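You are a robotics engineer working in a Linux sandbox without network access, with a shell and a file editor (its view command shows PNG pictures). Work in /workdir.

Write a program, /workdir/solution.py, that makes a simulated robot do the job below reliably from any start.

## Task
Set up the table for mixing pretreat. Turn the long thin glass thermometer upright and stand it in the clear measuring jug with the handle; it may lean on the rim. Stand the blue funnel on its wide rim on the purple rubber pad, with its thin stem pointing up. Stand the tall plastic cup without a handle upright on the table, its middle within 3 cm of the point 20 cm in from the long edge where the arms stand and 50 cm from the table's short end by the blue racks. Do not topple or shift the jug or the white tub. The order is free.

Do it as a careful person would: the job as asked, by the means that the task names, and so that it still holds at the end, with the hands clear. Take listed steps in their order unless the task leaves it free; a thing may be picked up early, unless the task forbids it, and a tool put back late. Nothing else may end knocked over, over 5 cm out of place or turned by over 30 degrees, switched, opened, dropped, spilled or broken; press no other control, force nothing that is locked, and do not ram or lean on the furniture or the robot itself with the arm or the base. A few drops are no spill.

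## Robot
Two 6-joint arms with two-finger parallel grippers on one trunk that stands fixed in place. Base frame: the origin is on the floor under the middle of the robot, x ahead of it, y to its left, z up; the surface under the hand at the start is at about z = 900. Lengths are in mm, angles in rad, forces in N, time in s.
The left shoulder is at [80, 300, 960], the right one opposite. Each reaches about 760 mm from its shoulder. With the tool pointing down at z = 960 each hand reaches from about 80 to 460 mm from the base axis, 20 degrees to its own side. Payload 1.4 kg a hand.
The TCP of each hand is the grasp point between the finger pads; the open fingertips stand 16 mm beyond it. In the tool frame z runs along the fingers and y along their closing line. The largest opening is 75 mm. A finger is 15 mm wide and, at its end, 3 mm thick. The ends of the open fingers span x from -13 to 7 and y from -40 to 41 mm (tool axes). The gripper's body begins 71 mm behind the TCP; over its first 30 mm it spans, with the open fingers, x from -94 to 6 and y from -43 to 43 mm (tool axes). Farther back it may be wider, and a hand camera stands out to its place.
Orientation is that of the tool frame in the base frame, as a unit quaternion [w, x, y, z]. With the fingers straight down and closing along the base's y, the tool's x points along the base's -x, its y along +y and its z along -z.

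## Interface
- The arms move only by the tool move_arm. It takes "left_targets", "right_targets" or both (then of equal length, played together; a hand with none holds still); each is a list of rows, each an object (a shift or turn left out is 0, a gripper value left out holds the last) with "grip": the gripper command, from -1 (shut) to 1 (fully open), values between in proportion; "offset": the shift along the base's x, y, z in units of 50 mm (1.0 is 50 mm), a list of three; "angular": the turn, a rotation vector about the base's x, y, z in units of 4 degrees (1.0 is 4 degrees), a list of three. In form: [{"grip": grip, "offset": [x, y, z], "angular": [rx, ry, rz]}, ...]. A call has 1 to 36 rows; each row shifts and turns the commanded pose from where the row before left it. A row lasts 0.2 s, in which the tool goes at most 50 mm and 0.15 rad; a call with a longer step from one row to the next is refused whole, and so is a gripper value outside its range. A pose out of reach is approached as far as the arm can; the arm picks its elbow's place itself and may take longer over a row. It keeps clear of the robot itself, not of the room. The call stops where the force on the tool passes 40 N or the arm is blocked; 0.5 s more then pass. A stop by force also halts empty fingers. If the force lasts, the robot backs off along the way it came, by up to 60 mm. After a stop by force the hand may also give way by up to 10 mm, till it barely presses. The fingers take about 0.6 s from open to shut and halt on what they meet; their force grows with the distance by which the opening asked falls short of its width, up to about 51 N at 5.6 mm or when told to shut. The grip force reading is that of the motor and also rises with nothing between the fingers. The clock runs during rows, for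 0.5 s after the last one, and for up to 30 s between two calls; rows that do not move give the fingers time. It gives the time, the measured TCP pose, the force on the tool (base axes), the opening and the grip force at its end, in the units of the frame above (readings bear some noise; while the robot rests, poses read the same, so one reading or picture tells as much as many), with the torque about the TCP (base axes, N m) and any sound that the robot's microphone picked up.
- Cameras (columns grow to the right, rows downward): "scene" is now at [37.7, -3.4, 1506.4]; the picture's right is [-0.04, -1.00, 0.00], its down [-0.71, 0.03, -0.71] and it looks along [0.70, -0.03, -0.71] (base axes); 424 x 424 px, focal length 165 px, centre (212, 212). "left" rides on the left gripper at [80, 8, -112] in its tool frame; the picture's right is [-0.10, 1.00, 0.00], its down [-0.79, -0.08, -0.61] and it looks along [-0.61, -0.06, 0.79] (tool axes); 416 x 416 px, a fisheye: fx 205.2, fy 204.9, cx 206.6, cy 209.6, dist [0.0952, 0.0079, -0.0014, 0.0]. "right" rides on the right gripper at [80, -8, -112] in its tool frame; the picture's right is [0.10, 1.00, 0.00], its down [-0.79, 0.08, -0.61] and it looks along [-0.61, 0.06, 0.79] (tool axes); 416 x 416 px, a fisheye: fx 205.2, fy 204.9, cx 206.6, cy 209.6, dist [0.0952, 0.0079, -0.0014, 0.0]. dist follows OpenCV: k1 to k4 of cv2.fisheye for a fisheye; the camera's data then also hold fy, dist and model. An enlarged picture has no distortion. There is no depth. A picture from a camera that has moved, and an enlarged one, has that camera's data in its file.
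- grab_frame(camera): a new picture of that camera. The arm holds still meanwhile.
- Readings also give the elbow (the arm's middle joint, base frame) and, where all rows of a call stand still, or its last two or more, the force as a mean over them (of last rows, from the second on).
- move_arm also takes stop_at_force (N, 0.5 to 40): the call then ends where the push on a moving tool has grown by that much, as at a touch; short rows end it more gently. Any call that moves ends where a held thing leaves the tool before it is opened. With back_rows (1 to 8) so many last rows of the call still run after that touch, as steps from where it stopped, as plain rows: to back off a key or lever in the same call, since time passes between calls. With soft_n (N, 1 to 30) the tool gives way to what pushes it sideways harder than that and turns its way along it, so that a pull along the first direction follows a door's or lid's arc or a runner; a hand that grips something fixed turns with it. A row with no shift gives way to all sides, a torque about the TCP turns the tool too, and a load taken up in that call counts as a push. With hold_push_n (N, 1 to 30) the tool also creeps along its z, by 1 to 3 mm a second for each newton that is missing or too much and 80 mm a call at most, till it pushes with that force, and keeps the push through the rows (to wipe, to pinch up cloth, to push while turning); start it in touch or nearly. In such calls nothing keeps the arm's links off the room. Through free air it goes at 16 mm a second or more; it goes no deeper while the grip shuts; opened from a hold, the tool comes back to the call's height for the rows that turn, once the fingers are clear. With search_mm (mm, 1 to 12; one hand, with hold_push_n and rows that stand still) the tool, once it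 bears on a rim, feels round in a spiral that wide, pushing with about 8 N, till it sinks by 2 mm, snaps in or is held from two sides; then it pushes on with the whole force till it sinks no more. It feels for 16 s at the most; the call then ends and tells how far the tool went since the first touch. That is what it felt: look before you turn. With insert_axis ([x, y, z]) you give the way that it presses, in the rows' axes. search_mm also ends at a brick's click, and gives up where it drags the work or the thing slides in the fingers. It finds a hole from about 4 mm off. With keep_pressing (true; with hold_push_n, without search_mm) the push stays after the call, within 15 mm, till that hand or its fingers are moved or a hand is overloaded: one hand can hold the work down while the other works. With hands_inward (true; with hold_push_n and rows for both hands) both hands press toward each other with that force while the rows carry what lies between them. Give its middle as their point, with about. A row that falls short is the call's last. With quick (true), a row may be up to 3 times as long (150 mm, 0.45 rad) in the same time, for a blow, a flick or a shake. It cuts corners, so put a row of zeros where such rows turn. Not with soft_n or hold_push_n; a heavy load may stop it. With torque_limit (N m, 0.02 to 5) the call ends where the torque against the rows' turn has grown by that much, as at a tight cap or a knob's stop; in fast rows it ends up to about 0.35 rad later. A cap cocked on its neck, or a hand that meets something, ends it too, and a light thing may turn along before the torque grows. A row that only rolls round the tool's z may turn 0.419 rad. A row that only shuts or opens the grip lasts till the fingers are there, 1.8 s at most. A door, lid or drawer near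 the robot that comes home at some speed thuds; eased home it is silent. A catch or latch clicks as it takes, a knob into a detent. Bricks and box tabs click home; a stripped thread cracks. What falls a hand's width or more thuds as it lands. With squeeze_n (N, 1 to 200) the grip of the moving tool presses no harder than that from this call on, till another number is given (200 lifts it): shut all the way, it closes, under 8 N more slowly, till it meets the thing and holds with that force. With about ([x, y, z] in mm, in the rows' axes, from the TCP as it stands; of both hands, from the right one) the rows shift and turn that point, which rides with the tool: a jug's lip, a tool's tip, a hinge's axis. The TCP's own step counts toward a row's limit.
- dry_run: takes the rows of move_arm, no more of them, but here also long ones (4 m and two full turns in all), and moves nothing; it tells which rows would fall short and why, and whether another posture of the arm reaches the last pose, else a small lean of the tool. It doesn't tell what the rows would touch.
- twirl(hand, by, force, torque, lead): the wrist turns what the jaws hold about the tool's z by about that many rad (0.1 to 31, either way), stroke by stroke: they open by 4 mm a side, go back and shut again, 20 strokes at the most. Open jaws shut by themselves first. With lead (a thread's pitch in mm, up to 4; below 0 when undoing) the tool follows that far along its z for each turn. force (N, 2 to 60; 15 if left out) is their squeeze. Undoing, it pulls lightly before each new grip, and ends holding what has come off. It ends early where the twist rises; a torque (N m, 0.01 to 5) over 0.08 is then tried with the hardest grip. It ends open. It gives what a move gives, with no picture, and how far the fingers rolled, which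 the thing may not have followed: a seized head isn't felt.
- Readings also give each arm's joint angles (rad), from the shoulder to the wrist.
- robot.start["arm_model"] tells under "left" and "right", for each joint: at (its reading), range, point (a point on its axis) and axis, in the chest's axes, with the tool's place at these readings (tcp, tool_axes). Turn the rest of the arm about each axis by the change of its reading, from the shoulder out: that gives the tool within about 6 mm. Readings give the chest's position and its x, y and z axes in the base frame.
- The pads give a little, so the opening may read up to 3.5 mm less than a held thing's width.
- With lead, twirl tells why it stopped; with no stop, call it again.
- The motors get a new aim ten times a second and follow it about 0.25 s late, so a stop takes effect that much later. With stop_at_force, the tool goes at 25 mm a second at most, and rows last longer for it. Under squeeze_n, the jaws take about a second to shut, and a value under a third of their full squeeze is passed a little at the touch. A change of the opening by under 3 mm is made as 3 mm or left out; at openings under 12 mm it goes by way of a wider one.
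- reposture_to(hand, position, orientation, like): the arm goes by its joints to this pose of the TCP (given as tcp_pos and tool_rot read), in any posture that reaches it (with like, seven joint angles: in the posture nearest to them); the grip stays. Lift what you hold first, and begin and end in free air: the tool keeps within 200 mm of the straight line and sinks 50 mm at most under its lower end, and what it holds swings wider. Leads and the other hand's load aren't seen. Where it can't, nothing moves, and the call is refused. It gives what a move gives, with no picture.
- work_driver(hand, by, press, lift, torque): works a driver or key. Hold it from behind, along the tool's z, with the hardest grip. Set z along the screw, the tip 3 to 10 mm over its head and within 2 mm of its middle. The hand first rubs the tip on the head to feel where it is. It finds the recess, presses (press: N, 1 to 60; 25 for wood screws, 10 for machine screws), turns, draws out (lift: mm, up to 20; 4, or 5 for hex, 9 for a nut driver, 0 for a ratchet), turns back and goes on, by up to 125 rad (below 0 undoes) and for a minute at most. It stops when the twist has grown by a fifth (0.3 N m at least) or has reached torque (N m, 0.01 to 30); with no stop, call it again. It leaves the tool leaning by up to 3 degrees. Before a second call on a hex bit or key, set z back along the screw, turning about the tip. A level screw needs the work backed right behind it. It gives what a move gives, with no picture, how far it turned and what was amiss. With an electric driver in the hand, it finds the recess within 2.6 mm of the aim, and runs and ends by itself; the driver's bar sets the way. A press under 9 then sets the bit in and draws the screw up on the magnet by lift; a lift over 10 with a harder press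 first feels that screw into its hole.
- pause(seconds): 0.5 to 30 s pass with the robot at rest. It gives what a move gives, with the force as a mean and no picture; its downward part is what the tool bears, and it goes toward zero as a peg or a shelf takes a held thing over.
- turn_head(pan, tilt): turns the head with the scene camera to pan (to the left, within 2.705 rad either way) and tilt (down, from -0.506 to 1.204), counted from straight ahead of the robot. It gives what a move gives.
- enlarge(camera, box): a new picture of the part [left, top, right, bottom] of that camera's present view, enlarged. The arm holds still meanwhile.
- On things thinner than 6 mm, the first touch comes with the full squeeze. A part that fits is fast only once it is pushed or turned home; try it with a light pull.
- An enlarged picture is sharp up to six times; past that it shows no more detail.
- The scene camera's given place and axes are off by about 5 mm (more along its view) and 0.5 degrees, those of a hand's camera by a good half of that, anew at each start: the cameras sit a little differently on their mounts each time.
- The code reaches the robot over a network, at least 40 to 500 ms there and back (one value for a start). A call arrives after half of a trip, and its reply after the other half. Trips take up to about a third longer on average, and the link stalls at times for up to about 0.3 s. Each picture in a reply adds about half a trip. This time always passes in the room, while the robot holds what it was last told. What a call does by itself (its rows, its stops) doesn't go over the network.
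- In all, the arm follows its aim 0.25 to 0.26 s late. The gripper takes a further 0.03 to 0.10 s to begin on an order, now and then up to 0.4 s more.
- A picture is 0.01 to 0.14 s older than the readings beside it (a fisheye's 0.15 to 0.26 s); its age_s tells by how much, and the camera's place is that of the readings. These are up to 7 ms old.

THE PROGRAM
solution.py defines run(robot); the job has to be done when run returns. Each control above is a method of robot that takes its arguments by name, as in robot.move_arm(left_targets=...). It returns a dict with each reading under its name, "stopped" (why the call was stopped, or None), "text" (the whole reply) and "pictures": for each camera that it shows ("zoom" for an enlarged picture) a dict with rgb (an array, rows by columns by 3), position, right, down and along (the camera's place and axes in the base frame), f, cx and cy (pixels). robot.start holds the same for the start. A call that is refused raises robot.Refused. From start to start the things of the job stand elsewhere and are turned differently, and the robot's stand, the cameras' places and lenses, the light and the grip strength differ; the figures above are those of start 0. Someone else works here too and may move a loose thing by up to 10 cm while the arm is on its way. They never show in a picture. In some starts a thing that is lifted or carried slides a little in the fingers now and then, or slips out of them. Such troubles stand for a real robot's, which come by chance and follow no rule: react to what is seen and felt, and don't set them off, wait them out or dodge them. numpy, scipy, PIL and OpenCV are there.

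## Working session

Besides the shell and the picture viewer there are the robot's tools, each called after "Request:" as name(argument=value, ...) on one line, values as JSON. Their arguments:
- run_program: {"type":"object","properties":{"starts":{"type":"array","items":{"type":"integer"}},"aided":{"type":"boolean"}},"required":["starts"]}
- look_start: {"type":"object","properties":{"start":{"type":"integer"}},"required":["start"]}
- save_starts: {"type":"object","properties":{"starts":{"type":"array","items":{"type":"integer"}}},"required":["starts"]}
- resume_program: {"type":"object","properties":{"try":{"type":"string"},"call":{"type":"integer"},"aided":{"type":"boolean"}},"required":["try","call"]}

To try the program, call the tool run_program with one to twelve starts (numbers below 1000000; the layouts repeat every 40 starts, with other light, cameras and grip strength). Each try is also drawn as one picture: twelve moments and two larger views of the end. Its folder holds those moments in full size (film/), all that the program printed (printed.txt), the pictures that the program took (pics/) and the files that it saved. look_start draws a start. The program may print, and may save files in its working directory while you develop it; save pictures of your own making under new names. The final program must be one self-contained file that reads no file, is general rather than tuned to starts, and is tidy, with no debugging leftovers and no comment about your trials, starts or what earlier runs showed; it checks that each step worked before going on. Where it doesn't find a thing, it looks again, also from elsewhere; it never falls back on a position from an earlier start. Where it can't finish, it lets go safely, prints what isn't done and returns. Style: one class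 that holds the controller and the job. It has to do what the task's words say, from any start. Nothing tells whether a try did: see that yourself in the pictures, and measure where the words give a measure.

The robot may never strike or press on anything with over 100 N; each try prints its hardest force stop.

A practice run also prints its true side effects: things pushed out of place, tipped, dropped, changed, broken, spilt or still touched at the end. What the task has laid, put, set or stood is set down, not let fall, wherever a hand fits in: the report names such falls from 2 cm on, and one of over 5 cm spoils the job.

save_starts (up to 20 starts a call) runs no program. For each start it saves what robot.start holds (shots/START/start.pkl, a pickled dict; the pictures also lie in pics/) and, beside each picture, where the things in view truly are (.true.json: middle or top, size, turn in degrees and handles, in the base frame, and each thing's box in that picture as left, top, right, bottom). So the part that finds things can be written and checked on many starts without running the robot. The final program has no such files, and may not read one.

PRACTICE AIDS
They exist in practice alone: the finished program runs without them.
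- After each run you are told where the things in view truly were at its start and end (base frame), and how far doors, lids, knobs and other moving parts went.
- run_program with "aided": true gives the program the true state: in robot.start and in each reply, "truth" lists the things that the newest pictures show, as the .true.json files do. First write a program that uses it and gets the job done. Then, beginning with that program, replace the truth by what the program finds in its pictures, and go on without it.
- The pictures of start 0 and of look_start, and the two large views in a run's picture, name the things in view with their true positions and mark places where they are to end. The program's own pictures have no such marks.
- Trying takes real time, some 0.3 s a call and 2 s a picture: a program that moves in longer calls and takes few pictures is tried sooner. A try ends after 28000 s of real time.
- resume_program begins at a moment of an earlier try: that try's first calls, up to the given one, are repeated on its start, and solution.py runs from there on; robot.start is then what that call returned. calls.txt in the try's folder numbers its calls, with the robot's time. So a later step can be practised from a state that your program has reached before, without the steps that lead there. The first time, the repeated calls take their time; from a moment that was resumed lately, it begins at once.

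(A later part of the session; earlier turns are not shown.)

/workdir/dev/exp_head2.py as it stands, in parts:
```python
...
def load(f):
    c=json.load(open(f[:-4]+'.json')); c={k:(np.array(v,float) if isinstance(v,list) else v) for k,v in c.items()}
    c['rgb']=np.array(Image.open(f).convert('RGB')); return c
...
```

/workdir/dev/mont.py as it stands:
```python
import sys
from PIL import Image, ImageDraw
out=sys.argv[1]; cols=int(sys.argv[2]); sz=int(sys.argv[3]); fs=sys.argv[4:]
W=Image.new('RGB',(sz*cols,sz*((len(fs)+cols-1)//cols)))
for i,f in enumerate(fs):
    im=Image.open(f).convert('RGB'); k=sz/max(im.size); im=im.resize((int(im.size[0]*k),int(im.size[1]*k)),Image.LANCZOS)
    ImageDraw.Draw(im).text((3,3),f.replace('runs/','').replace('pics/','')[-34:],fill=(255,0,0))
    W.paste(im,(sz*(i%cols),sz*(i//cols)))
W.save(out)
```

```bash
cd /workdir; d=$(ls -d runs/* | tail -1); head -18 $d/printed.txt | tail -n +5 | cut -c1-150; cd $d/pics;  python3 ../../../dev/mont.py /workdir/m.png 3 500 $(ls *_left.png | tail -3) *zoom.png
```

```text
     cup [827.0, 170.0, 970.0] 42.0 0 [900.0, 1040.0] w 74.9 0.0 tcp [ 161.8  581.1 1126.8] None
[ 775.47  178.73 1020.06] [[ 0.17  0.34  0.93]
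 [ 0.99 -0.06 -0.16]
 [ 0.    0.94 -0.34]] 19.425703766399764 [-0.25  1.05  0.71  0.16 -0.07  1.54]
left t 15.7 want [ 627.23  203.86 1100.06] err [-1.63 -1.46 -0.36] [-0.34  0.55 -0.16] F [-7.6, 2.8, -2.9] w 63.2 0.2 None []
left t 17.2 want [ 710.62  189.73 1020.06] err [-3.82 -0.83  0.84] [-0.09  0.69  0.21] F [-8.1, 0.7, -0.5] w 63.2 0.1 None []
     cup [783.0, 112.0, 970.0] 42.0 0 [900.0, 1040.0] w 63.2 0.1 tcp [ 706.8  188.9 1020.9] None
FIT [-9.18 -3.75 12.71  0.69 -2.79 -1.67] 0.47 true tcp [ 697.62  185.15 1033.61] cam z 1077.56163818612 cup in tool [-71.45  28.64  83.98]
left t 21.0 want [ 709.4   134.36 1007.35] err [-2.    2.44  1.55] [-0.03  0.2   0.35] F [-6.0, 2.3, 0.6] w 63.2 0.0 None []
left t 22.1 want [ 711.41  131.93 1005.8 ] err [-2.51  3.37  0.8 ] [0.   0.26 0.17] F [-10.0, 4.5, -1.3] w 63.2 0.1 None []
FIT [-9.83  0.17 11.82  1.67 -3.3  -1.19] 0.39 true tcp [ 699.07  135.47 1018.42] cam z 1063.7512437962046 cup in tool [-16.81  24.53  75.46]
left t 25.2 want [ 739.68  122.47 1007.44] err [-0.98  1.73  6.76] [-0.43 -0.79  0.16] F [-12.7, 5.3, -2.4] w 63.2 0.0 None []
left t 26.5 want [ 738.15  124.12 1001.49] err [-0.15  0.58 10.71] [-0.43 -0.79  0.16] F [1.2, -0.1, 1.8] w 63.2 0.0 None []
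left t 27.6 want [737.32 125.26 997.53] err [-0.42  0.44  7.77] [-0.2  -0.41  0.19] F [0.1, 0.5, 1.7] w 63.2 0.0 None []
```

View /workdir/m.png

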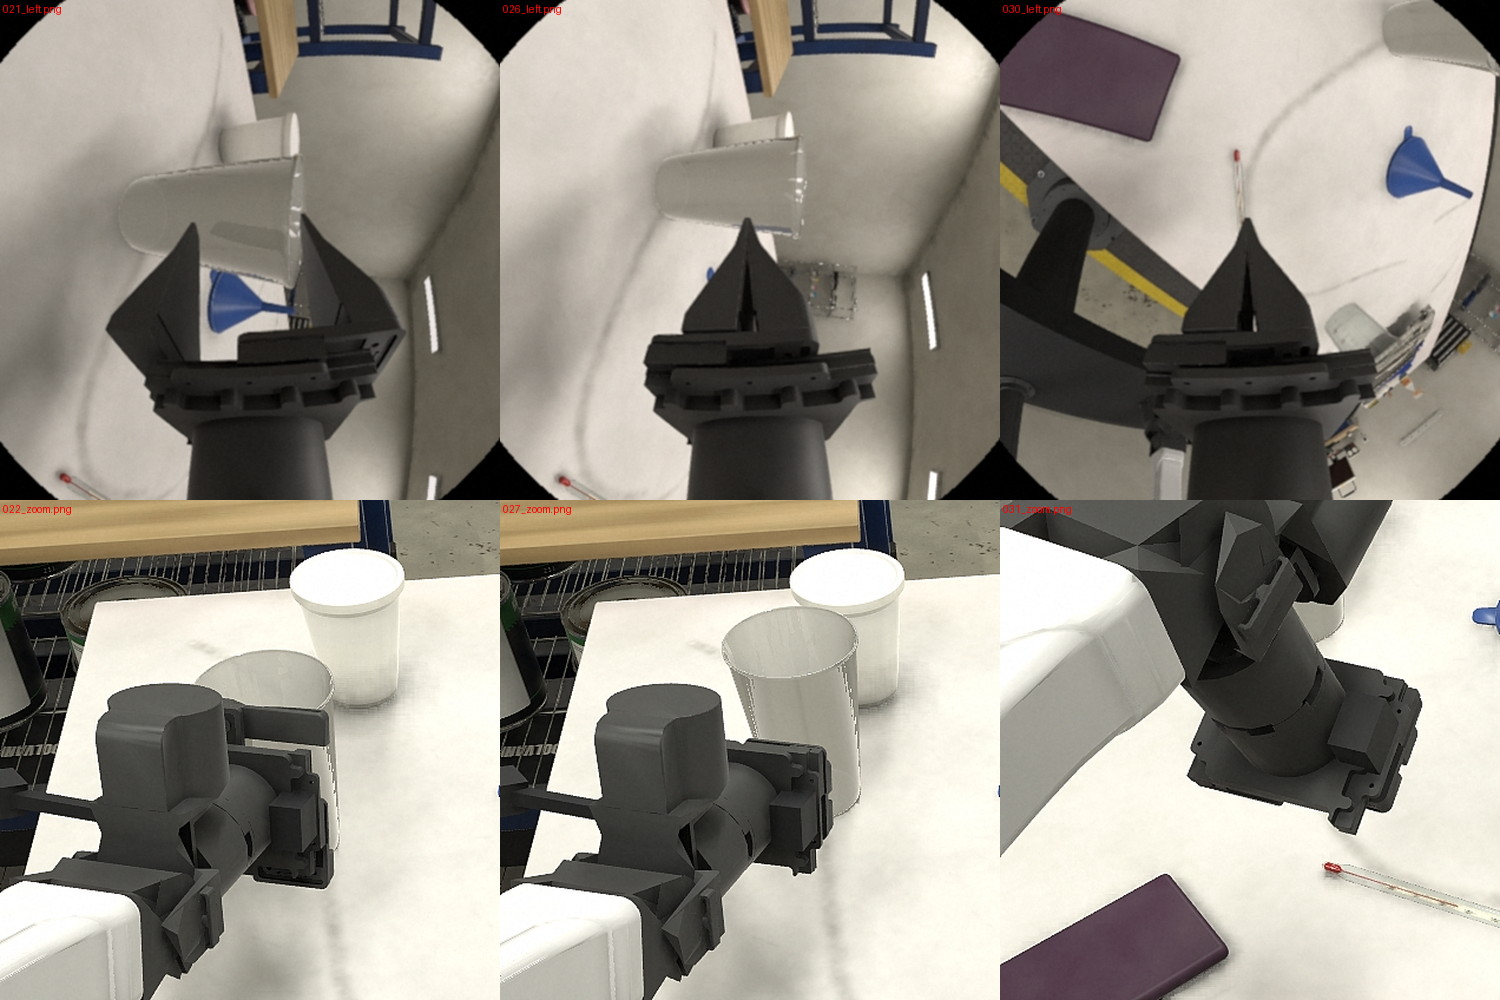

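```bash
cd /workdir; ls; ls dev runs; cat dev/base.py
```

```text
dev
m.png
pics
runs
sheet0.png
sheet1.png
sheet2.png
sheet3.png
shots
solution.py
start0
tab.py
dev:
all.py
base.py
exp_head.py
exp_head2.py
fit.py
kin0.py
mont.py
reach.py
t1.py
t2.py
t3.py
t4.py
t5.py
t6.py
vis.py

runs:
002_start1
004_start0
005_start0
006_start0
007_start22
008_start22
009_start30
010_start22
import numpy as np, cv2, pickle
from scipy.spatial.transform import Rotation as Rot
np.set_printoptions(precision=2,suppress=True,linewidth=200)
SIDE={'left':1.0,'right':-1.0}
LO=np.array([-2.5,-1.536,0.035,-1.536,-1.536,-2.059]); HI=np.array([2.5,2.059,3.054,1.536,1.536,2.059])
def rx(a): c,s=np.cos(a),np.sin(a); return np.array([[1,0,0],[0,c,-s],[0,s,c]])
def ry(a): c,s=np.cos(a),np.sin(a); return np.array([[c,0,s],[0,1,0],[-s,0,c]])
def rz(a): c,s=np.cos(a),np.sin(a); return np.array([[c,-s,0],[s,c,0],[0,0,1]])
def fk(h,q,full=False):
    R=rz(q[0]); p=np.array([60,300*SIDE[h],960.])+R@[20,0,0]; P=[p]
    R=R@ry(q[1]); p=p+R@[0,0,264]; P.append(p)
    R=R@ry(q[2]); p=p+R@[-60,0,245]; P.append(p)
    R=R@ry(q[3]); p=p+R@[0,0,74]; P.append(p)
    R=R@rx(q[4])@rz(q[5]); p=p+R@[44,0,166.3]
    return (p,R,P) if full else (p,R)
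def ik(h,p,R):
    w=np.asarray(p)-R@[44,0,166.3]-[60,300*SIDE[h],960]
    q0=np.arctan2(w[1],w[0]); M=rz(-q0)@R
    q4=-np.arcsin(np.clip(M[1,2],-1,1)); pitch=np.arctan2(M[0,2],M[2,2])
    if pitch<-np.pi/4: pitch+=2*np.pi
    q5=np.arctan2(M[1,0],M[1,1])
    r=np.hypot(w[0],w[1])-20-74*np.sin(pitch); z=w[2]-74*np.cos(pitch)
    L=np.hypot(60,245); c=(r*r+z*z-264**2-L*L)/(2*264*L)
    if abs(c)>1: return None
    b=np.arccos(c); q1=np.arctan2(r,z)-np.arctan2(L*np.sin(b),264+L*np.cos(b)); q2=b+np.arctan2(60,245)
    q=np.array([q0,q1,q2,pitch-q1-q2,q4,q5])
    return q if (q>=LO).all() and (q<=HI).all() else None
def tool(yaw,tilt,roll=0):
    "yaw: heading; tilt: below horizontal; degrees"
    return rz(np.radians(yaw))@ry(np.radians(90+tilt))@rz(np.radians(roll))
def quat(q): return Rot.from_quat([q[1],q[2],q[3],q[0]]).as_matrix()
def joints(r,h):
    a=np.array(r[h+'_joint angles']); s=-SIDE[h]
    return np.array([s*a[0],a[1],a[3],a[4],s*(a[5]-np.pi/2),s*a[6]])
class Base:
    def __init__(s,robot):
        s.r=robot; s.last=robot.start; s.cmd={h:s.pose(h) for h in SIDE}; s.log=[]
    def pose(s,h): return np.array(s.last[h+'_tcp_pos']),quat(s.last[h+'_tool_rot'])
    def rows(s,start,path):
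        p,R=start; out=[]
        for p1,R1 in path:
            out.append({'offset':list((p1-p)/50),'angular':list(Rot.from_matrix(R1@R.T).as_rotvec(degrees=True)/4)}); p,R=p1,R1
        return out
    def line(s,a,b,step=40,ang=0.12,n=None):
        rv=Rot.from_matrix(b[1]@a[1].T).as_rotvec()
        n=n or max(1,int(np.ceil(max(np.linalg.norm(b[0]-a[0])/step,np.linalg.norm(rv)/ang))))
        return [(a[0]+(b[0]-a[0])*k/n,Rot.from_rotvec(rv*k/n).as_matrix()@a[1]) for k in range(1,n+1)]
    def go(s,h,p,R=None,step=40,grip=None,frm='cmd',**kw):
        a=s.cmd[h] if frm=='cmd' else s.pose(h); b=(np.array(p,float),a[1] if R is None else R)
        rows=s.rows(a,s.line(a,b,step))
        if grip is not None: rows[0]['grip']=grip
        for i in range(0,len(rows),36):
            s.last=s.r.move_arm(**{h+'_targets':rows[i:i+36]},**kw)
        s.cmd[h]=b; s.show(h,b)
    def grip(s,h,g,**kw):
        s.last=s.r.move_arm(**{h+'_targets':[{'grip':g}]},**kw); s.show(h,s.cmd[h])
    def show(s,h,b):
        p,R=s.pose(h)
        print(h,'t',s.last['clock'],'want',b[0],'err',p-b[0],Rot.from_matrix(R@b[1].T).as_rotvec(degrees=True),'F',s.last[h+'_contact_force'],'w',s.last[h+'_width'],s.last[h+'_gripper_force'],s.last['stopped'],list(s.last.get('pictures',{})))
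    def zoom(s,p,half,cam='scene'):
        c=s.scene; d=np.array(p)-c['position']; z=d@c['along']
        u=c['cx']+c['f']*(d@c['right'])/z; v=c['cy']+c['f']*(d@c['down'])/z; r=max(c['f']*half/z,36)
        box=[int(u-r),int(v-r),int(u+r),int(v+r)]
        o=s.r.enlarge(camera=cam,box=box); return o
    def goj(s,h,p,R,speed=1.0,grip=None,**kw):
        q0=ik(h,*s.cmd[h]); q1=ik(h,np.array(p,float),R)
        if q0 is None: q0=joints(s.last,h)
        assert q1 is not None, 'no ik'
        n=1
        while True:
            path=[fk(h,q0+(q1-q0)*k/n) for k in range(1,n+1)]
            rows=s.rows(s.cmd[h],path)
            if max(max(np.linalg.norm(r['offset']),np.linalg.norm(r['angular'])/2.1) for r in rows)<0.95*speed: break
            n+=1
        if grip is not None: rows[0]['grip']=grip
        for i in range(0,len(rows),36):
            s.last=s.r.move_arm(**{h+'_targets':rows[i:i+36]},**kw)
        s.cmd[h]=path[-1]; s.show(h,path[-1])
    def truth(s,cam='scene'):
        o=s.r.grab_frame(camera=cam)
        if cam=='scene': s.scene=o['pictures']['scene']
        T={t['name']:t for t in o['truth']}
        for n in s.watch:
            if n in T: print('   ',n,T[n]['centre'],T[n]['yaw'],T[n]['tilt'],T[n]['foot_top_z'])
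        return T
    watch=[]
    def park(s):
        for h in SIDE:
            p,R=s.cmd[h]
            if p[2]<1000: s.go(h,[p[0],p[1],1020])
        for h in SIDE:
            y=70*SIDE[h]
            s.goj(h,np.array([60,300*SIDE[h],1130])+rz(np.radians(y))@[300,0,0],tool(y,45))
    def snap(s,h):
        o=s.r.grab_frame(camera=h); s.log.append((h,dict(s.last,truth=None),o['pictures'][h],o.get('truth')))
    def save(s): pickle.dump(s.log,open('log.pkl','wb'))
    def jerr(s,h):
        q=ik(h,*s.cmd[h]); m=ik(h,*s.pose(h))
        if q is not None and m is not None: print('    q',q,'lag mrad',np.round((m-q)*1000))
    def settle(s,h,p,R,tol=2.5,n=3):
        for k in range(n):
            pm,Rm=s.pose(h)
            if np.linalg.norm(p-pm)<tol: break
            t=s.cmd[h][0]+(p-pm)
            if ik(h,t,R) is None: print('no ik'); break
            s.go(h,t,R,step=6); s.jerr(h)
```

```bash
cd /workdir; cat dev/vis.py dev/fit.py; cat dev/exp_head2.py | sed -n '/def handfit/,$p'; cat tab.py
```

```text
import numpy as np, json, cv2
from PIL import Image
def load(f):
    c=json.load(open(f[:-4]+'.json')); c={k:(np.array(v,float) if isinstance(v,list) else v) for k,v in c.items()}
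    c['rgb']=np.array(Image.open(f).convert('RGB')); return c
def axes(c): return np.array([c['right'],c['down'],c['along']])
def proj(c,P):
    d=(np.asarray(P,float)-c['position'])@axes(c).T
    if c.get('model')=='fisheye':
        r=np.hypot(d[...,0],d[...,1]); t=np.arctan2(r,d[...,2]); k=c['dist']
        s=t*(1+k[0]*t**2+k[1]*t**4+k[2]*t**6+k[3]*t**8)/np.maximum(r,1e-9)
        return np.stack([c['cx']+c['f']*s*d[...,0],c['cy']+c['fy']*s*d[...,1]],-1)
    return np.stack([c['cx']+c['f']*d[...,0]/d[...,2],c['cy']+c['f']*d[...,1]/d[...,2]],-1)
def ray(c,uv):
    uv=np.asarray(uv,float); x=(uv[...,0]-c['cx'])/c['f']; y=(uv[...,1]-c['cy'])/c.get('fy',c['f'])
    if c.get('model')=='fisheye':
        td=np.hypot(x,y); t=td.copy(); k=c['dist']
        for _ in range(8): t=td/(1+k[0]*t**2+k[1]*t**4+k[2]*t**6)
        s=np.sin(t)/np.maximum(td,1e-9); d=np.stack([x*s,y*s,np.cos(t)],-1)
    else: d=np.stack([x,y,np.ones_like(x)],-1)
    d=d@axes(c); return d/np.linalg.norm(d,axis=-1,keepdims=True)
def ground(c,uv,z=900):
    d=ray(c,uv); return c['position']+d*((z-c['position'][2])/d[...,2])[...,None]
def circle(x,y,z,r,n=60):
    a=np.linspace(0,2*np.pi,n); return np.stack([x+r*np.cos(a),y+r*np.sin(a),np.full(n,z)],-1)
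def draw(c,curves,k=2,col=(255,0,0),im=None):
    if im is None: im=cv2.resize(c['rgb'],None,fx=k,fy=k,interpolation=cv2.INTER_CUBIC)
    for P in curves:
        cv2.polylines(im,[np.round((proj(c,P)*k-0.5)*16).astype(np.int32)],False,col,1,cv2.LINE_AA,4)
    return im
from vis import *
from scipy.spatial.transform import Rotation as Rot
from scipy.ndimage import map_coordinates
np.set_printoptions(precision=2,suppress=True,linewidth=200)
def outline(profile,eye,step=5.0,rims=()):
    "points, tangents of a turned body (axis z) seen from eye (body frame)"
    prof=np.array(profile,float); rho=np.hypot(eye[0],eye[1]); a0=np.arctan2(eye[1],eye[0]); P=[];T=[];K=[]
    full=np.vstack([[0,prof[0,1]],prof,[0,prof[-1,1]]]); d=np.diff(full,axis=0)
    for k,(r,z) in enumerate(prof):
        a=np.linspace(0,2*np.pi,max(8,int(2*np.pi*r/step)),endpoint=False)
        f=[d[j,1]*(rho*np.cos(a-a0)-r)-d[j,0]*(eye[2]-z)>0 for j in (k,k+1)]
        convex=d[k,0]*d[k+1,1]-d[k,1]*d[k+1,0]>0
        m=(f[0]!=f[1])&convex
        if k in rims: m[:]=True
        s=np.where(f[1]&~f[0],1,-1)[m]; a=a[m]
        P.append(np.c_[r*np.cos(a),r*np.sin(a),np.full(len(a),z)]); T.append(np.c_[-np.sin(a),np.cos(a),0*a]*s[:,None]); K.append(np.where(f[0]!=f[1],1,0)[m])
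    for (r,z),(dr,dz) in zip(prof[:-1],d[1:-1]):
        if abs(dz)<1e-6: continue
        c=(r+dr/dz*(eye[2]-z))/rho; n=int(np.hypot(dr,dz)/step)
        if abs(c)>=1 or n==0: continue
        t=(np.arange(n)+.5)/n
        for s in (1,-1):
            a=a0+s*np.arccos(c); e=np.array([np.cos(a),np.sin(a),0])
            P.append(np.outer(r+dr*t,e)+np.outer(z+dz*t,[0,0,1])); T.append(np.tile(s*(e*dr+[0,0,dz])/np.hypot(dr,dz),(n,1))); K.append(np.ones(n))
    return np.vstack(P),np.vstack(T),np.concatenate(K)
def moved(c,x,pivot=None):
    R=Rot.from_rotvec(np.radians(x[3:6])).as_matrix(); o=dict(c); pv=c['position'] if pivot is None else pivot
    o['position']=pv+R@(c['position']-pv)+x[:3]
    for k in ('right','down','along'): o[k]=R@c[k]
    return o
def prep(c,s=0.9):
    g=np.log(c['rgb'].astype(np.float32)+12); c['L']=cv2.GaussianBlur(g,(0,0),s); return c
def edges(c,uv,n,W):
    t=np.arange(-W-1,W+1.01,0.5); tang=np.c_[-n[:,1],n[:,0]]
    acc=0
    for k in (-1.2,0,1.2):
        p=(uv+k*tang)[:,None]+t[None,:,None]*n[:,None]-0.5
        acc=acc+cv2.remap(c['L'],p[...,0].astype(np.float32),p[...,1].astype(np.float32),cv2.INTER_LINEAR,borderMode=cv2.BORDER_REPLICATE)/3
    g=acc[:,3:-1]-acc[:,1:-3]
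    return t[2:-2],np.sqrt((g**2).mean(-1))
def fit(model,x,prior,widths=(12,8,6,4,3,2,2,1.5,1.5),x0=None,noise=0.012):
    "model(x,freeze)->list of (cam,P,T)"
    x=np.array(x,float); x0=x.copy() if x0 is None else x0; prior=np.array(prior,float)
    for W in widths:
        parts=model(x,x); A=[];b=[];w=[]; Ns=[]
        for c,P,T in parts:
            uv=proj(c,P); t=proj(c,P+0.1*T)-uv; t/=np.linalg.norm(t,axis=1,keepdims=True)+1e-12; n=np.c_[-t[:,1],t[:,0]]; Ns.append((uv,n))
            s,g=edges(c,uv,n,int(np.ceil(2*W)))
            pk=np.zeros_like(g,bool); pk[:,1:-1]=(g[:,1:-1]>=g[:,:-2])&(g[:,1:-1]>g[:,2:])
            q=pk*(g**2/(g**2+(3*noise)**2))*np.exp(-0.5*(s/W)**2); j=np.clip(q.argmax(1),1,len(s)-2); i=np.arange(len(j))
            den=g[i,j-1]-2*g[i,j]+g[i,j+1]; off=s[j]+0.25*np.clip((g[i,j-1]-g[i,j+1])/np.minimum(den,-1e-9),-2,2)
            H,Wd=c['rgb'].shape[:2]; ok=(uv[:,0]>3)&(uv[:,0]<Wd-3)&(uv[:,1]>3)&(uv[:,1]<H-3)
            if 'mask' in c: ok&=~c['mask'][np.clip(uv[:,1].astype(int),0,H-1),np.clip(uv[:,0].astype(int),0,Wd-1)]
            b.append(off); w.append(q[i,j]*ok)
        J=[]
        for k in range(len(x)):
            y=x.copy(); y[k]+=0.02
            J.append(np.concatenate([((proj(c,P)-uv)*n).sum(1)/0.02 for (c,P,T),(uv,n) in zip(model(y,x),Ns)]))
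        J=np.array(J).T; b=np.concatenate(b); w=np.concatenate(w); dx=np.zeros(len(x))
        for _ in range(3):
            ww=w/(1+((b-J@dx)/(0.7*W))**2)/(0.5*W+0.5)**2/2
            Hs=J.T@(J*ww[:,None])+np.diag(prior**-2); dx=np.linalg.solve(Hs,J.T@(ww*b)+(x0-x)/prior**2)
        x+=dx
    return x,w.mean(),np.sqrt(np.diag(np.linalg.inv(Hs)))
def dots(c,parts,k=2,im=None,col=(255,0,0)):
    if im is None: im=cv2.resize(c['rgb'],None,fx=k,fy=k,interpolation=cv2.INTER_CUBIC)
    for cc,P,T in parts:
        for u in proj(cc,P):
            if np.isfinite(u).all() and abs(u).max()<2000: cv2.circle(im,tuple(np.round((u*k-0.5)*16).astype(int).tolist()),16,col,-1,cv2.LINE_AA,4)
    return im
def seg(a,b,step=15):
    a=np.array(a,float);b=np.array(b,float); n=int(np.linalg.norm(b-a)/step)+1; t=(np.arange(n)+.5)/n
    return a+np.outer(t,b-a),np.tile((b-a)/np.linalg.norm(b-a),(n,1))
def handfit(b,h,corner):
    b.snap(h); _,r,c,T=b.log[-1]; c=dict(c)
    T={t['name']:t for t in T}; prep(c,0.7); p,R=b.pose(h)
    c['mask']=cv2.dilate((c['rgb'].max(2)<62).astype(np.uint8),np.ones((5,5)))>0
    def model(x,f):
        cc=moved(c,x,p); eye=moved(c,f,p)['position']; o=[]
        q=np.array(T['plastic cup']['centre'])-[0,0,70]; P,Tn,K=outline(CUP,eye-q,3,(2,)); o.append((cc,P+q,Tn))
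        o.append((cc,*seg(corner+[760,0,0],corner+[760,-700,0],20))); o.append((cc,*seg(corner+[760,0,0],corner+[400,0,0],20)))
        return o
    x,w,sd=max((fit(model,np.r_[-4*a*np.array([0,0,1.]),np.cross([0,0,1],R[:,2])*a+[0,0,yy]],[8]*3+[4]*3,x0=np.zeros(6),widths=(12,8,6,4,3,2,2,1.5,1.5,1)) for a in (-4,-2,0,2,4) for yy in (-3,0,3)),key=lambda t:t[1])
    Rt=Rot.from_rotvec(np.radians(x[3:])).as_matrix()@R
    print('FIT',x,round(w,2),'true tcp',p+x[:3],'cam z',(p+x[:3]+Rt@[97,8,-112])[2],'cup in tool',(np.append(T['plastic cup']['centre'][:2],p[2]+x[2])-p-x[:3])@Rt)
    return x

def pinch(c,theta,psi,phi,s,side=1):
    d=c[:2]-[60,300]; y=np.degrees(np.arctan2(d[1],d[0]))
    e=rz(np.radians(y+180+theta))@[1,0,0]; P=np.array([c[0],c[1],1039])+47.5*e
    n=e+[0,0,-0.085]; n/=np.linalg.norm(n)
    a=tool(y-psi,phi)[:,2]; k=n-(n@a)*a; k/=np.linalg.norm(k); m=np.arcsin(-n@a)
    off=s*np.tan(m)/2
    yv=-k*side; R=np.array([np.cross(yv,a),yv,a]).T
    ax=np.cross(n,k); turn=Rot.from_rotvec(ax/np.linalg.norm(ax)*m).as_matrix()
    return P+(s-16)*a+k*off,R,off,turn
def trial(b,h,corner,theta,psi,phi,s,side,spot):
    def cup(): 
        t=b.truth()['plastic cup']; print('     cup',t['centre'],t['yaw'],t['tilt'],t['foot_top_z'],'w',b.last[h+'_width'],b.last[h+'_gripper_force'],'tcp',b.pose(h)[0],b.last['stopped']); return np.array(t['centre'])
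    c=cup(); p,R,off,turn=pinch(c,theta,psi,phi,s,side); print(p,R,off,ik(h,p,R)); a=R[:,2]*[1,1,0]
    b.goj(h,p-a*160+[0,0,80],R,grip=min(1,(2*off+24)/37.5-1)); b.go(h,p-a*70,R); c=cup(); p,R,off,turn=pinch(c,theta,psi,phi,s,side)
    x=handfit(b,h,corner); e=x[:3]-a*(x[:3]@a)*0.6
    b.go(h,p-e-a*30,R,step=10); b.settle(h,p-e-a*30,R); x=handfit(b,h,corner); e=x[:3]-a*(x[:3]@a)*0.6
    b.settle(h,p-e,R); cup(); b.snap(h); b.zoom(c,140)
    b.grip(h,-1,squeeze_n=20); cup(); b.snap(h); b.zoom(c,140)
    d=np.array(spot)-[60,300]; d0=c[:2]-[60,300]; Z=rz(np.arctan2(d[1],d[0])-np.arctan2(d0[1],d0[0]))
    R1=Z@turn.T@R; p0,_,_,_=pinch(c,theta,psi,phi,s,side); p1=Z@(p0-off*(-side*R[:,1])-[c[0],c[1],0])+[spot[0],spot[1],15]
    for f in np.linspace(1,0,21):
        R2=Rot.from_rotvec(Rot.from_matrix(R1@R.T).as_rotvec()*f).as_matrix()@R
        if ik(h,p1,R2) is not None: break
    print('share',f)
    b.goj(h,p1,R2,speed=0.6); cup(); b.snap(h); b.zoom(p1,140)
    b.settle(h,p1-[0,0,15]-e,R2); cup(); b.grip(h,0.2); cup()
import json,pickle,numpy as np
S=set()
for s in range(40):
    d=pickle.load(open(f'shots/{s}/start.pkl','rb'))
    T={}
    for c in ('scene','left','right'):
        for t in json.load(open(f'shots/{s}/pics/000_{c}.true.json'))['things']: T.setdefault(t['name'],t)
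    P=d['pictures']
    N=set((n,tuple(T[n].get('size',()))) for n in T)
    print(s,d['left_tcp_pos'],d['right_tcp_pos'],d['head pan, tilt'],P['scene']['position'],P['scene']['f'],P['left']['f'], N-S if s else '')
    S|=N
```

```bash
cd /workdir; ls runs/009_start30 runs/008_start22; grep -h -i squeeze runs/00[6-9]*/calls.txt | cut -c1-200 | head -20; cat runs/009_start30/printed.txt | cut -c1-220 | tail -50; python3 - <<'E'
import json,numpy as np
D=[]
for s in range(40):
    T={}
    for c in ('scene','left','right'):
        for t in json.load(open(f'shots/{s}/pics/000_{c}.true.json'))['things']: T.setdefault(t['name'],t)
    c=T['plastic cup']['centre']; D.append((round(np.hypot(c[0]-60,c[1]-300)),s))
print(sorted(D)); print(T.keys())
E
pip list 2>/dev/null | head -40
```

```text
runs/008_start22:
calls.txt
film
film.png
log.pkl
pics
printed.txt
solution.py

runs/009_start30:
calls.txt
film
film.png
log.pkl
pics
printed.txt
solution.py
FIT [ -6.27  -0.51 -11.33  -5.17   0.88   1.35] 0.53 true tcp [706.13 360.79 967.67] cam z 917.4546225953677 cup in tool [-30.35  -2.46  78.47]
     cup [790.0, 368.0, 970.0] 141.0 0 w 75.0 0.2 tcp [712.4 361.3 979. ]
FIT [-3.64 -1.08 -5.42 -5.2  -0.01  2.14] 0.51 true tcp [731.06 361.12 974.78] cam z 917.7576280598828 cup in tool [-18.74  -0.61  56.3 ]
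     cup [790.0, 368.0, 970.0] 141.0 0 w 75.0 0.1 tcp [745.6 364.3 976.6]
     cup [790.0, 368.0, 970.0] 141.0 0 w 75.0 0.0 tcp [750.  365.  976.9]
     cup [790.0, 368.0, 970.0] 141.0 0 w 75.0 0.1 tcp [754.  364.3 977.9]
     cup [794.0, 368.0, 970.0] 140.0 0 w 75.0 0.1 tcp [758.5 366.6 978.2]
FIT [-5.95 -2.05 -5.73 -5.09 -0.08  0.7 ] 0.4 true tcp [752.55 364.55 972.47] cam z 913.9835268061097 cup in tool [-12.67  -0.87  39.61]
     cup [816.0, 368.0, 970.0] 144.0 0 w 63.5 0.0 tcp [758.8 365.2 977.7]
     cup [819.0, 368.0, 971.0] 146.0 1 w 33.5 0.6 tcp [ 758.7  366.5 1007. ]
     cup [818.0, 369.0, 970.0] 144.0 0 w 0.0 39.3 tcp [743.9 365.  989.3]
     cup [818.0, 369.0, 970.0] 144.0 0 w 0.0 38.9 tcp [743.3 363.5 975.1]
     cup [818.0, 369.0, 970.0] 144.0 0 w 75.0 0.1 tcp [743.3 363.7 975.4]
TRY 85 14 8
     cup [818.0, 369.0, 970.0] 144.0 0 w 75.0 0.0 tcp [715.5 361.2 984.2]
FIT [-7.1  -1.35 -7.89 -5.3   0.54  1.48] 0.47 true tcp [ 733.1   362.95 1005.01] cam z 939.4583191830627 cup in tool [-21.42  -3.98  82.28]
     cup [818.0, 369.0, 970.0] 144.0 0 w 75.0 0.0 tcp [ 740.2  364.3 1012.9]
FIT [-3.58  0.32 -5.23 -5.38 -0.01  1.82] 0.44 true tcp [760.32 364.62 985.87] cam z 918.1324936182368 cup in tool [-13.63  -2.65  56.15]
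     cup [818.0, 369.0, 970.0] 144.0 0 w 75.0 0.2 tcp [774.1 364.6 990.7]
     cup [819.0, 370.0, 970.0] 146.0 0 w 75.0 0.1 tcp [778.8 365.1 991. ]
     cup [822.0, 370.0, 970.0] 147.0 0 w 75.0 0.0 tcp [782.3 365.4 990.2]
FIT [-3.76 -0.62 -5.9  -5.37 -0.06  2.05] 0.4 true tcp [778.54 364.78 984.3 ] cam z 916.3075658647708 cup in tool [-10.39  -0.29  42.52]
     cup [852.0, 374.0, 970.0] 148.0 0 w 0.0 0.1 tcp [782.1 364.5 988.4]
     cup [852.0, 374.0, 970.0] 148.0 0 w 74.5 0.1 tcp [782.1 364.4 988.4]
TRY 85 14 3
     cup [852.0, 374.0, 970.0] 148.0 0 w 74.5 0.2 tcp [753.6 362.  982.2]
FIT [ -4.24  -3.21 -10.21  -5.48   0.46   1.95] 0.44 true tcp [ 771.76  363.39 1011.49] cam z 942.7985084749403 cup in tool [-18.91   0.56  78.69]
     cup [852.0, 374.0, 970.0] 148.0 0 w 74.5 0.1 tcp [ 776.   366.6 1021.7]
FIT [-4.45 -3.77 -8.6  -5.26  0.04  1.07] 0.5 true tcp [792.35 367.23 989.7 ] cam z 921.8377250038941 cup in tool [-14.36   0.08  58.29]
FIT [-4.56 -3.78 -7.6  -5.26 -0.05  1.08] 0.48 true tcp [792.24 367.22 990.7 ] cam z 922.6242795225678 cup in tool [-14.29   0.07  58.42]
     cup [875.0, 378.0, 970.0] 150.0 0 w 0.0 0.0 tcp [797.3 372.7 988. ]
     cup [875.0, 378.0, 970.0] 150.0 0 w 75.0 0.0 tcp [797.1 372.9 987.8]
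TRY 100 10 8
     cup [875.0, 378.0, 970.0] 150.0 0 w 75.0 0.1 tcp [769.  369.8 993.6]
FIT [ -6.51  -0.03 -20.06  -5.63   1.51   1.1 ] 0.44 true tcp [ 793.69  370.87 1022.84] cam z 945.3391950178709 cup in tool [-13.33  -2.07  80.49]
     cup [875.0, 378.0, 970.0] 150.0 0 w 75.0 0.1 tcp [ 800.2  370.9 1042.9]
no ik
FIT [ -5.49   2.44 -22.78  -5.6    1.8    1.43] 0.45 true tcp [ 794.71  373.34 1020.12] cam z 943.2767733479775 cup in tool [-13.28  -4.88  79.17]
FIT [-5.12  1.97 -8.47 -5.51  0.34  1.72] 0.47 true tcp [ 795.08  372.87 1034.43] cam z 954.4091867708072 cup in tool [-11.23  -4.69  79.15]
     cup [875.0, 378.0, 970.0] 150.0 0 w 0.0 0.0 tcp [ 800.8  371.2 1008.9]
     cup [875.0, 378.0, 970.0] 150.0 0 w 74.5 0.1 tcp [ 800.1  371.2 1019. ]
TRY 120 10 8
     cup [875.0, 378.0, 970.0] 150.0 0 w 74.5 0.0 tcp [ 771.4  368.6 1024.1]
FIT [ -4.77  -1.33 -18.86  -5.67   1.38   1.67] 0.42 true tcp [ 788.03  370.37 1040.64] cam z 962.8480788478206 cup in tool [-13.91  -3.81  86.11]
     cup [875.0, 378.0, 970.0] 150.0 0 w 74.5 0.1 tcp [ 792.8  371.7 1059.5]
no ik
FIT [ -3.99   0.61 -19.81  -5.55   1.54   1.43] 0.49 true tcp [ 788.81  372.31 1039.69] cam z 962.2095455721908 cup in tool [-13.83  -5.27  85.1 ]
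FIT [ -3.88  -0.7  -10.77  -5.52   0.55   1.8 ] 0.41 true tcp [ 788.92  371.   1048.73] cam z 969.1043060987527 cup in tool [-12.45  -4.44  85.34]
     cup [875.0, 378.0, 970.0] 150.0 0 w 0.0 1.3 tcp [ 794.7  370.7 1026.6]
     cup [875.0, 378.0, 970.0] 150.0 0 w 75.0 0.1 tcp [ 794.5  370.9 1034.3]
[(553, 7), (561, 12), (565, 27), (566, 34), (569, 18), (583, 11), (593, 31), (609, 3), (613, 5), (613, 32), (618, 1), (618, 36), (621, 39), (622, 0), (631, 8), (631, 21), (633, 6), (635, 14), (647, 10), (659, 4), (660, 13), (667, 9), (667, 38), (679, 20), (680, 28), (690, 35), (701, 30), (710, 15), (712, 25), (712, 29), (717, 33), (724, 19), (737, 24), (739, 16), (743, 37), (759, 23), (764, 2), (764, 17), (771, 26), (778, 22)]
dict_keys(['lab thermometer', 'measuring jug', 'funnel', 'rubber pad', 'plastic cup', 'white table far end', 'white ink tub', 'sleeve hoop', 'bar clamp', 'sleeve platen'])
```

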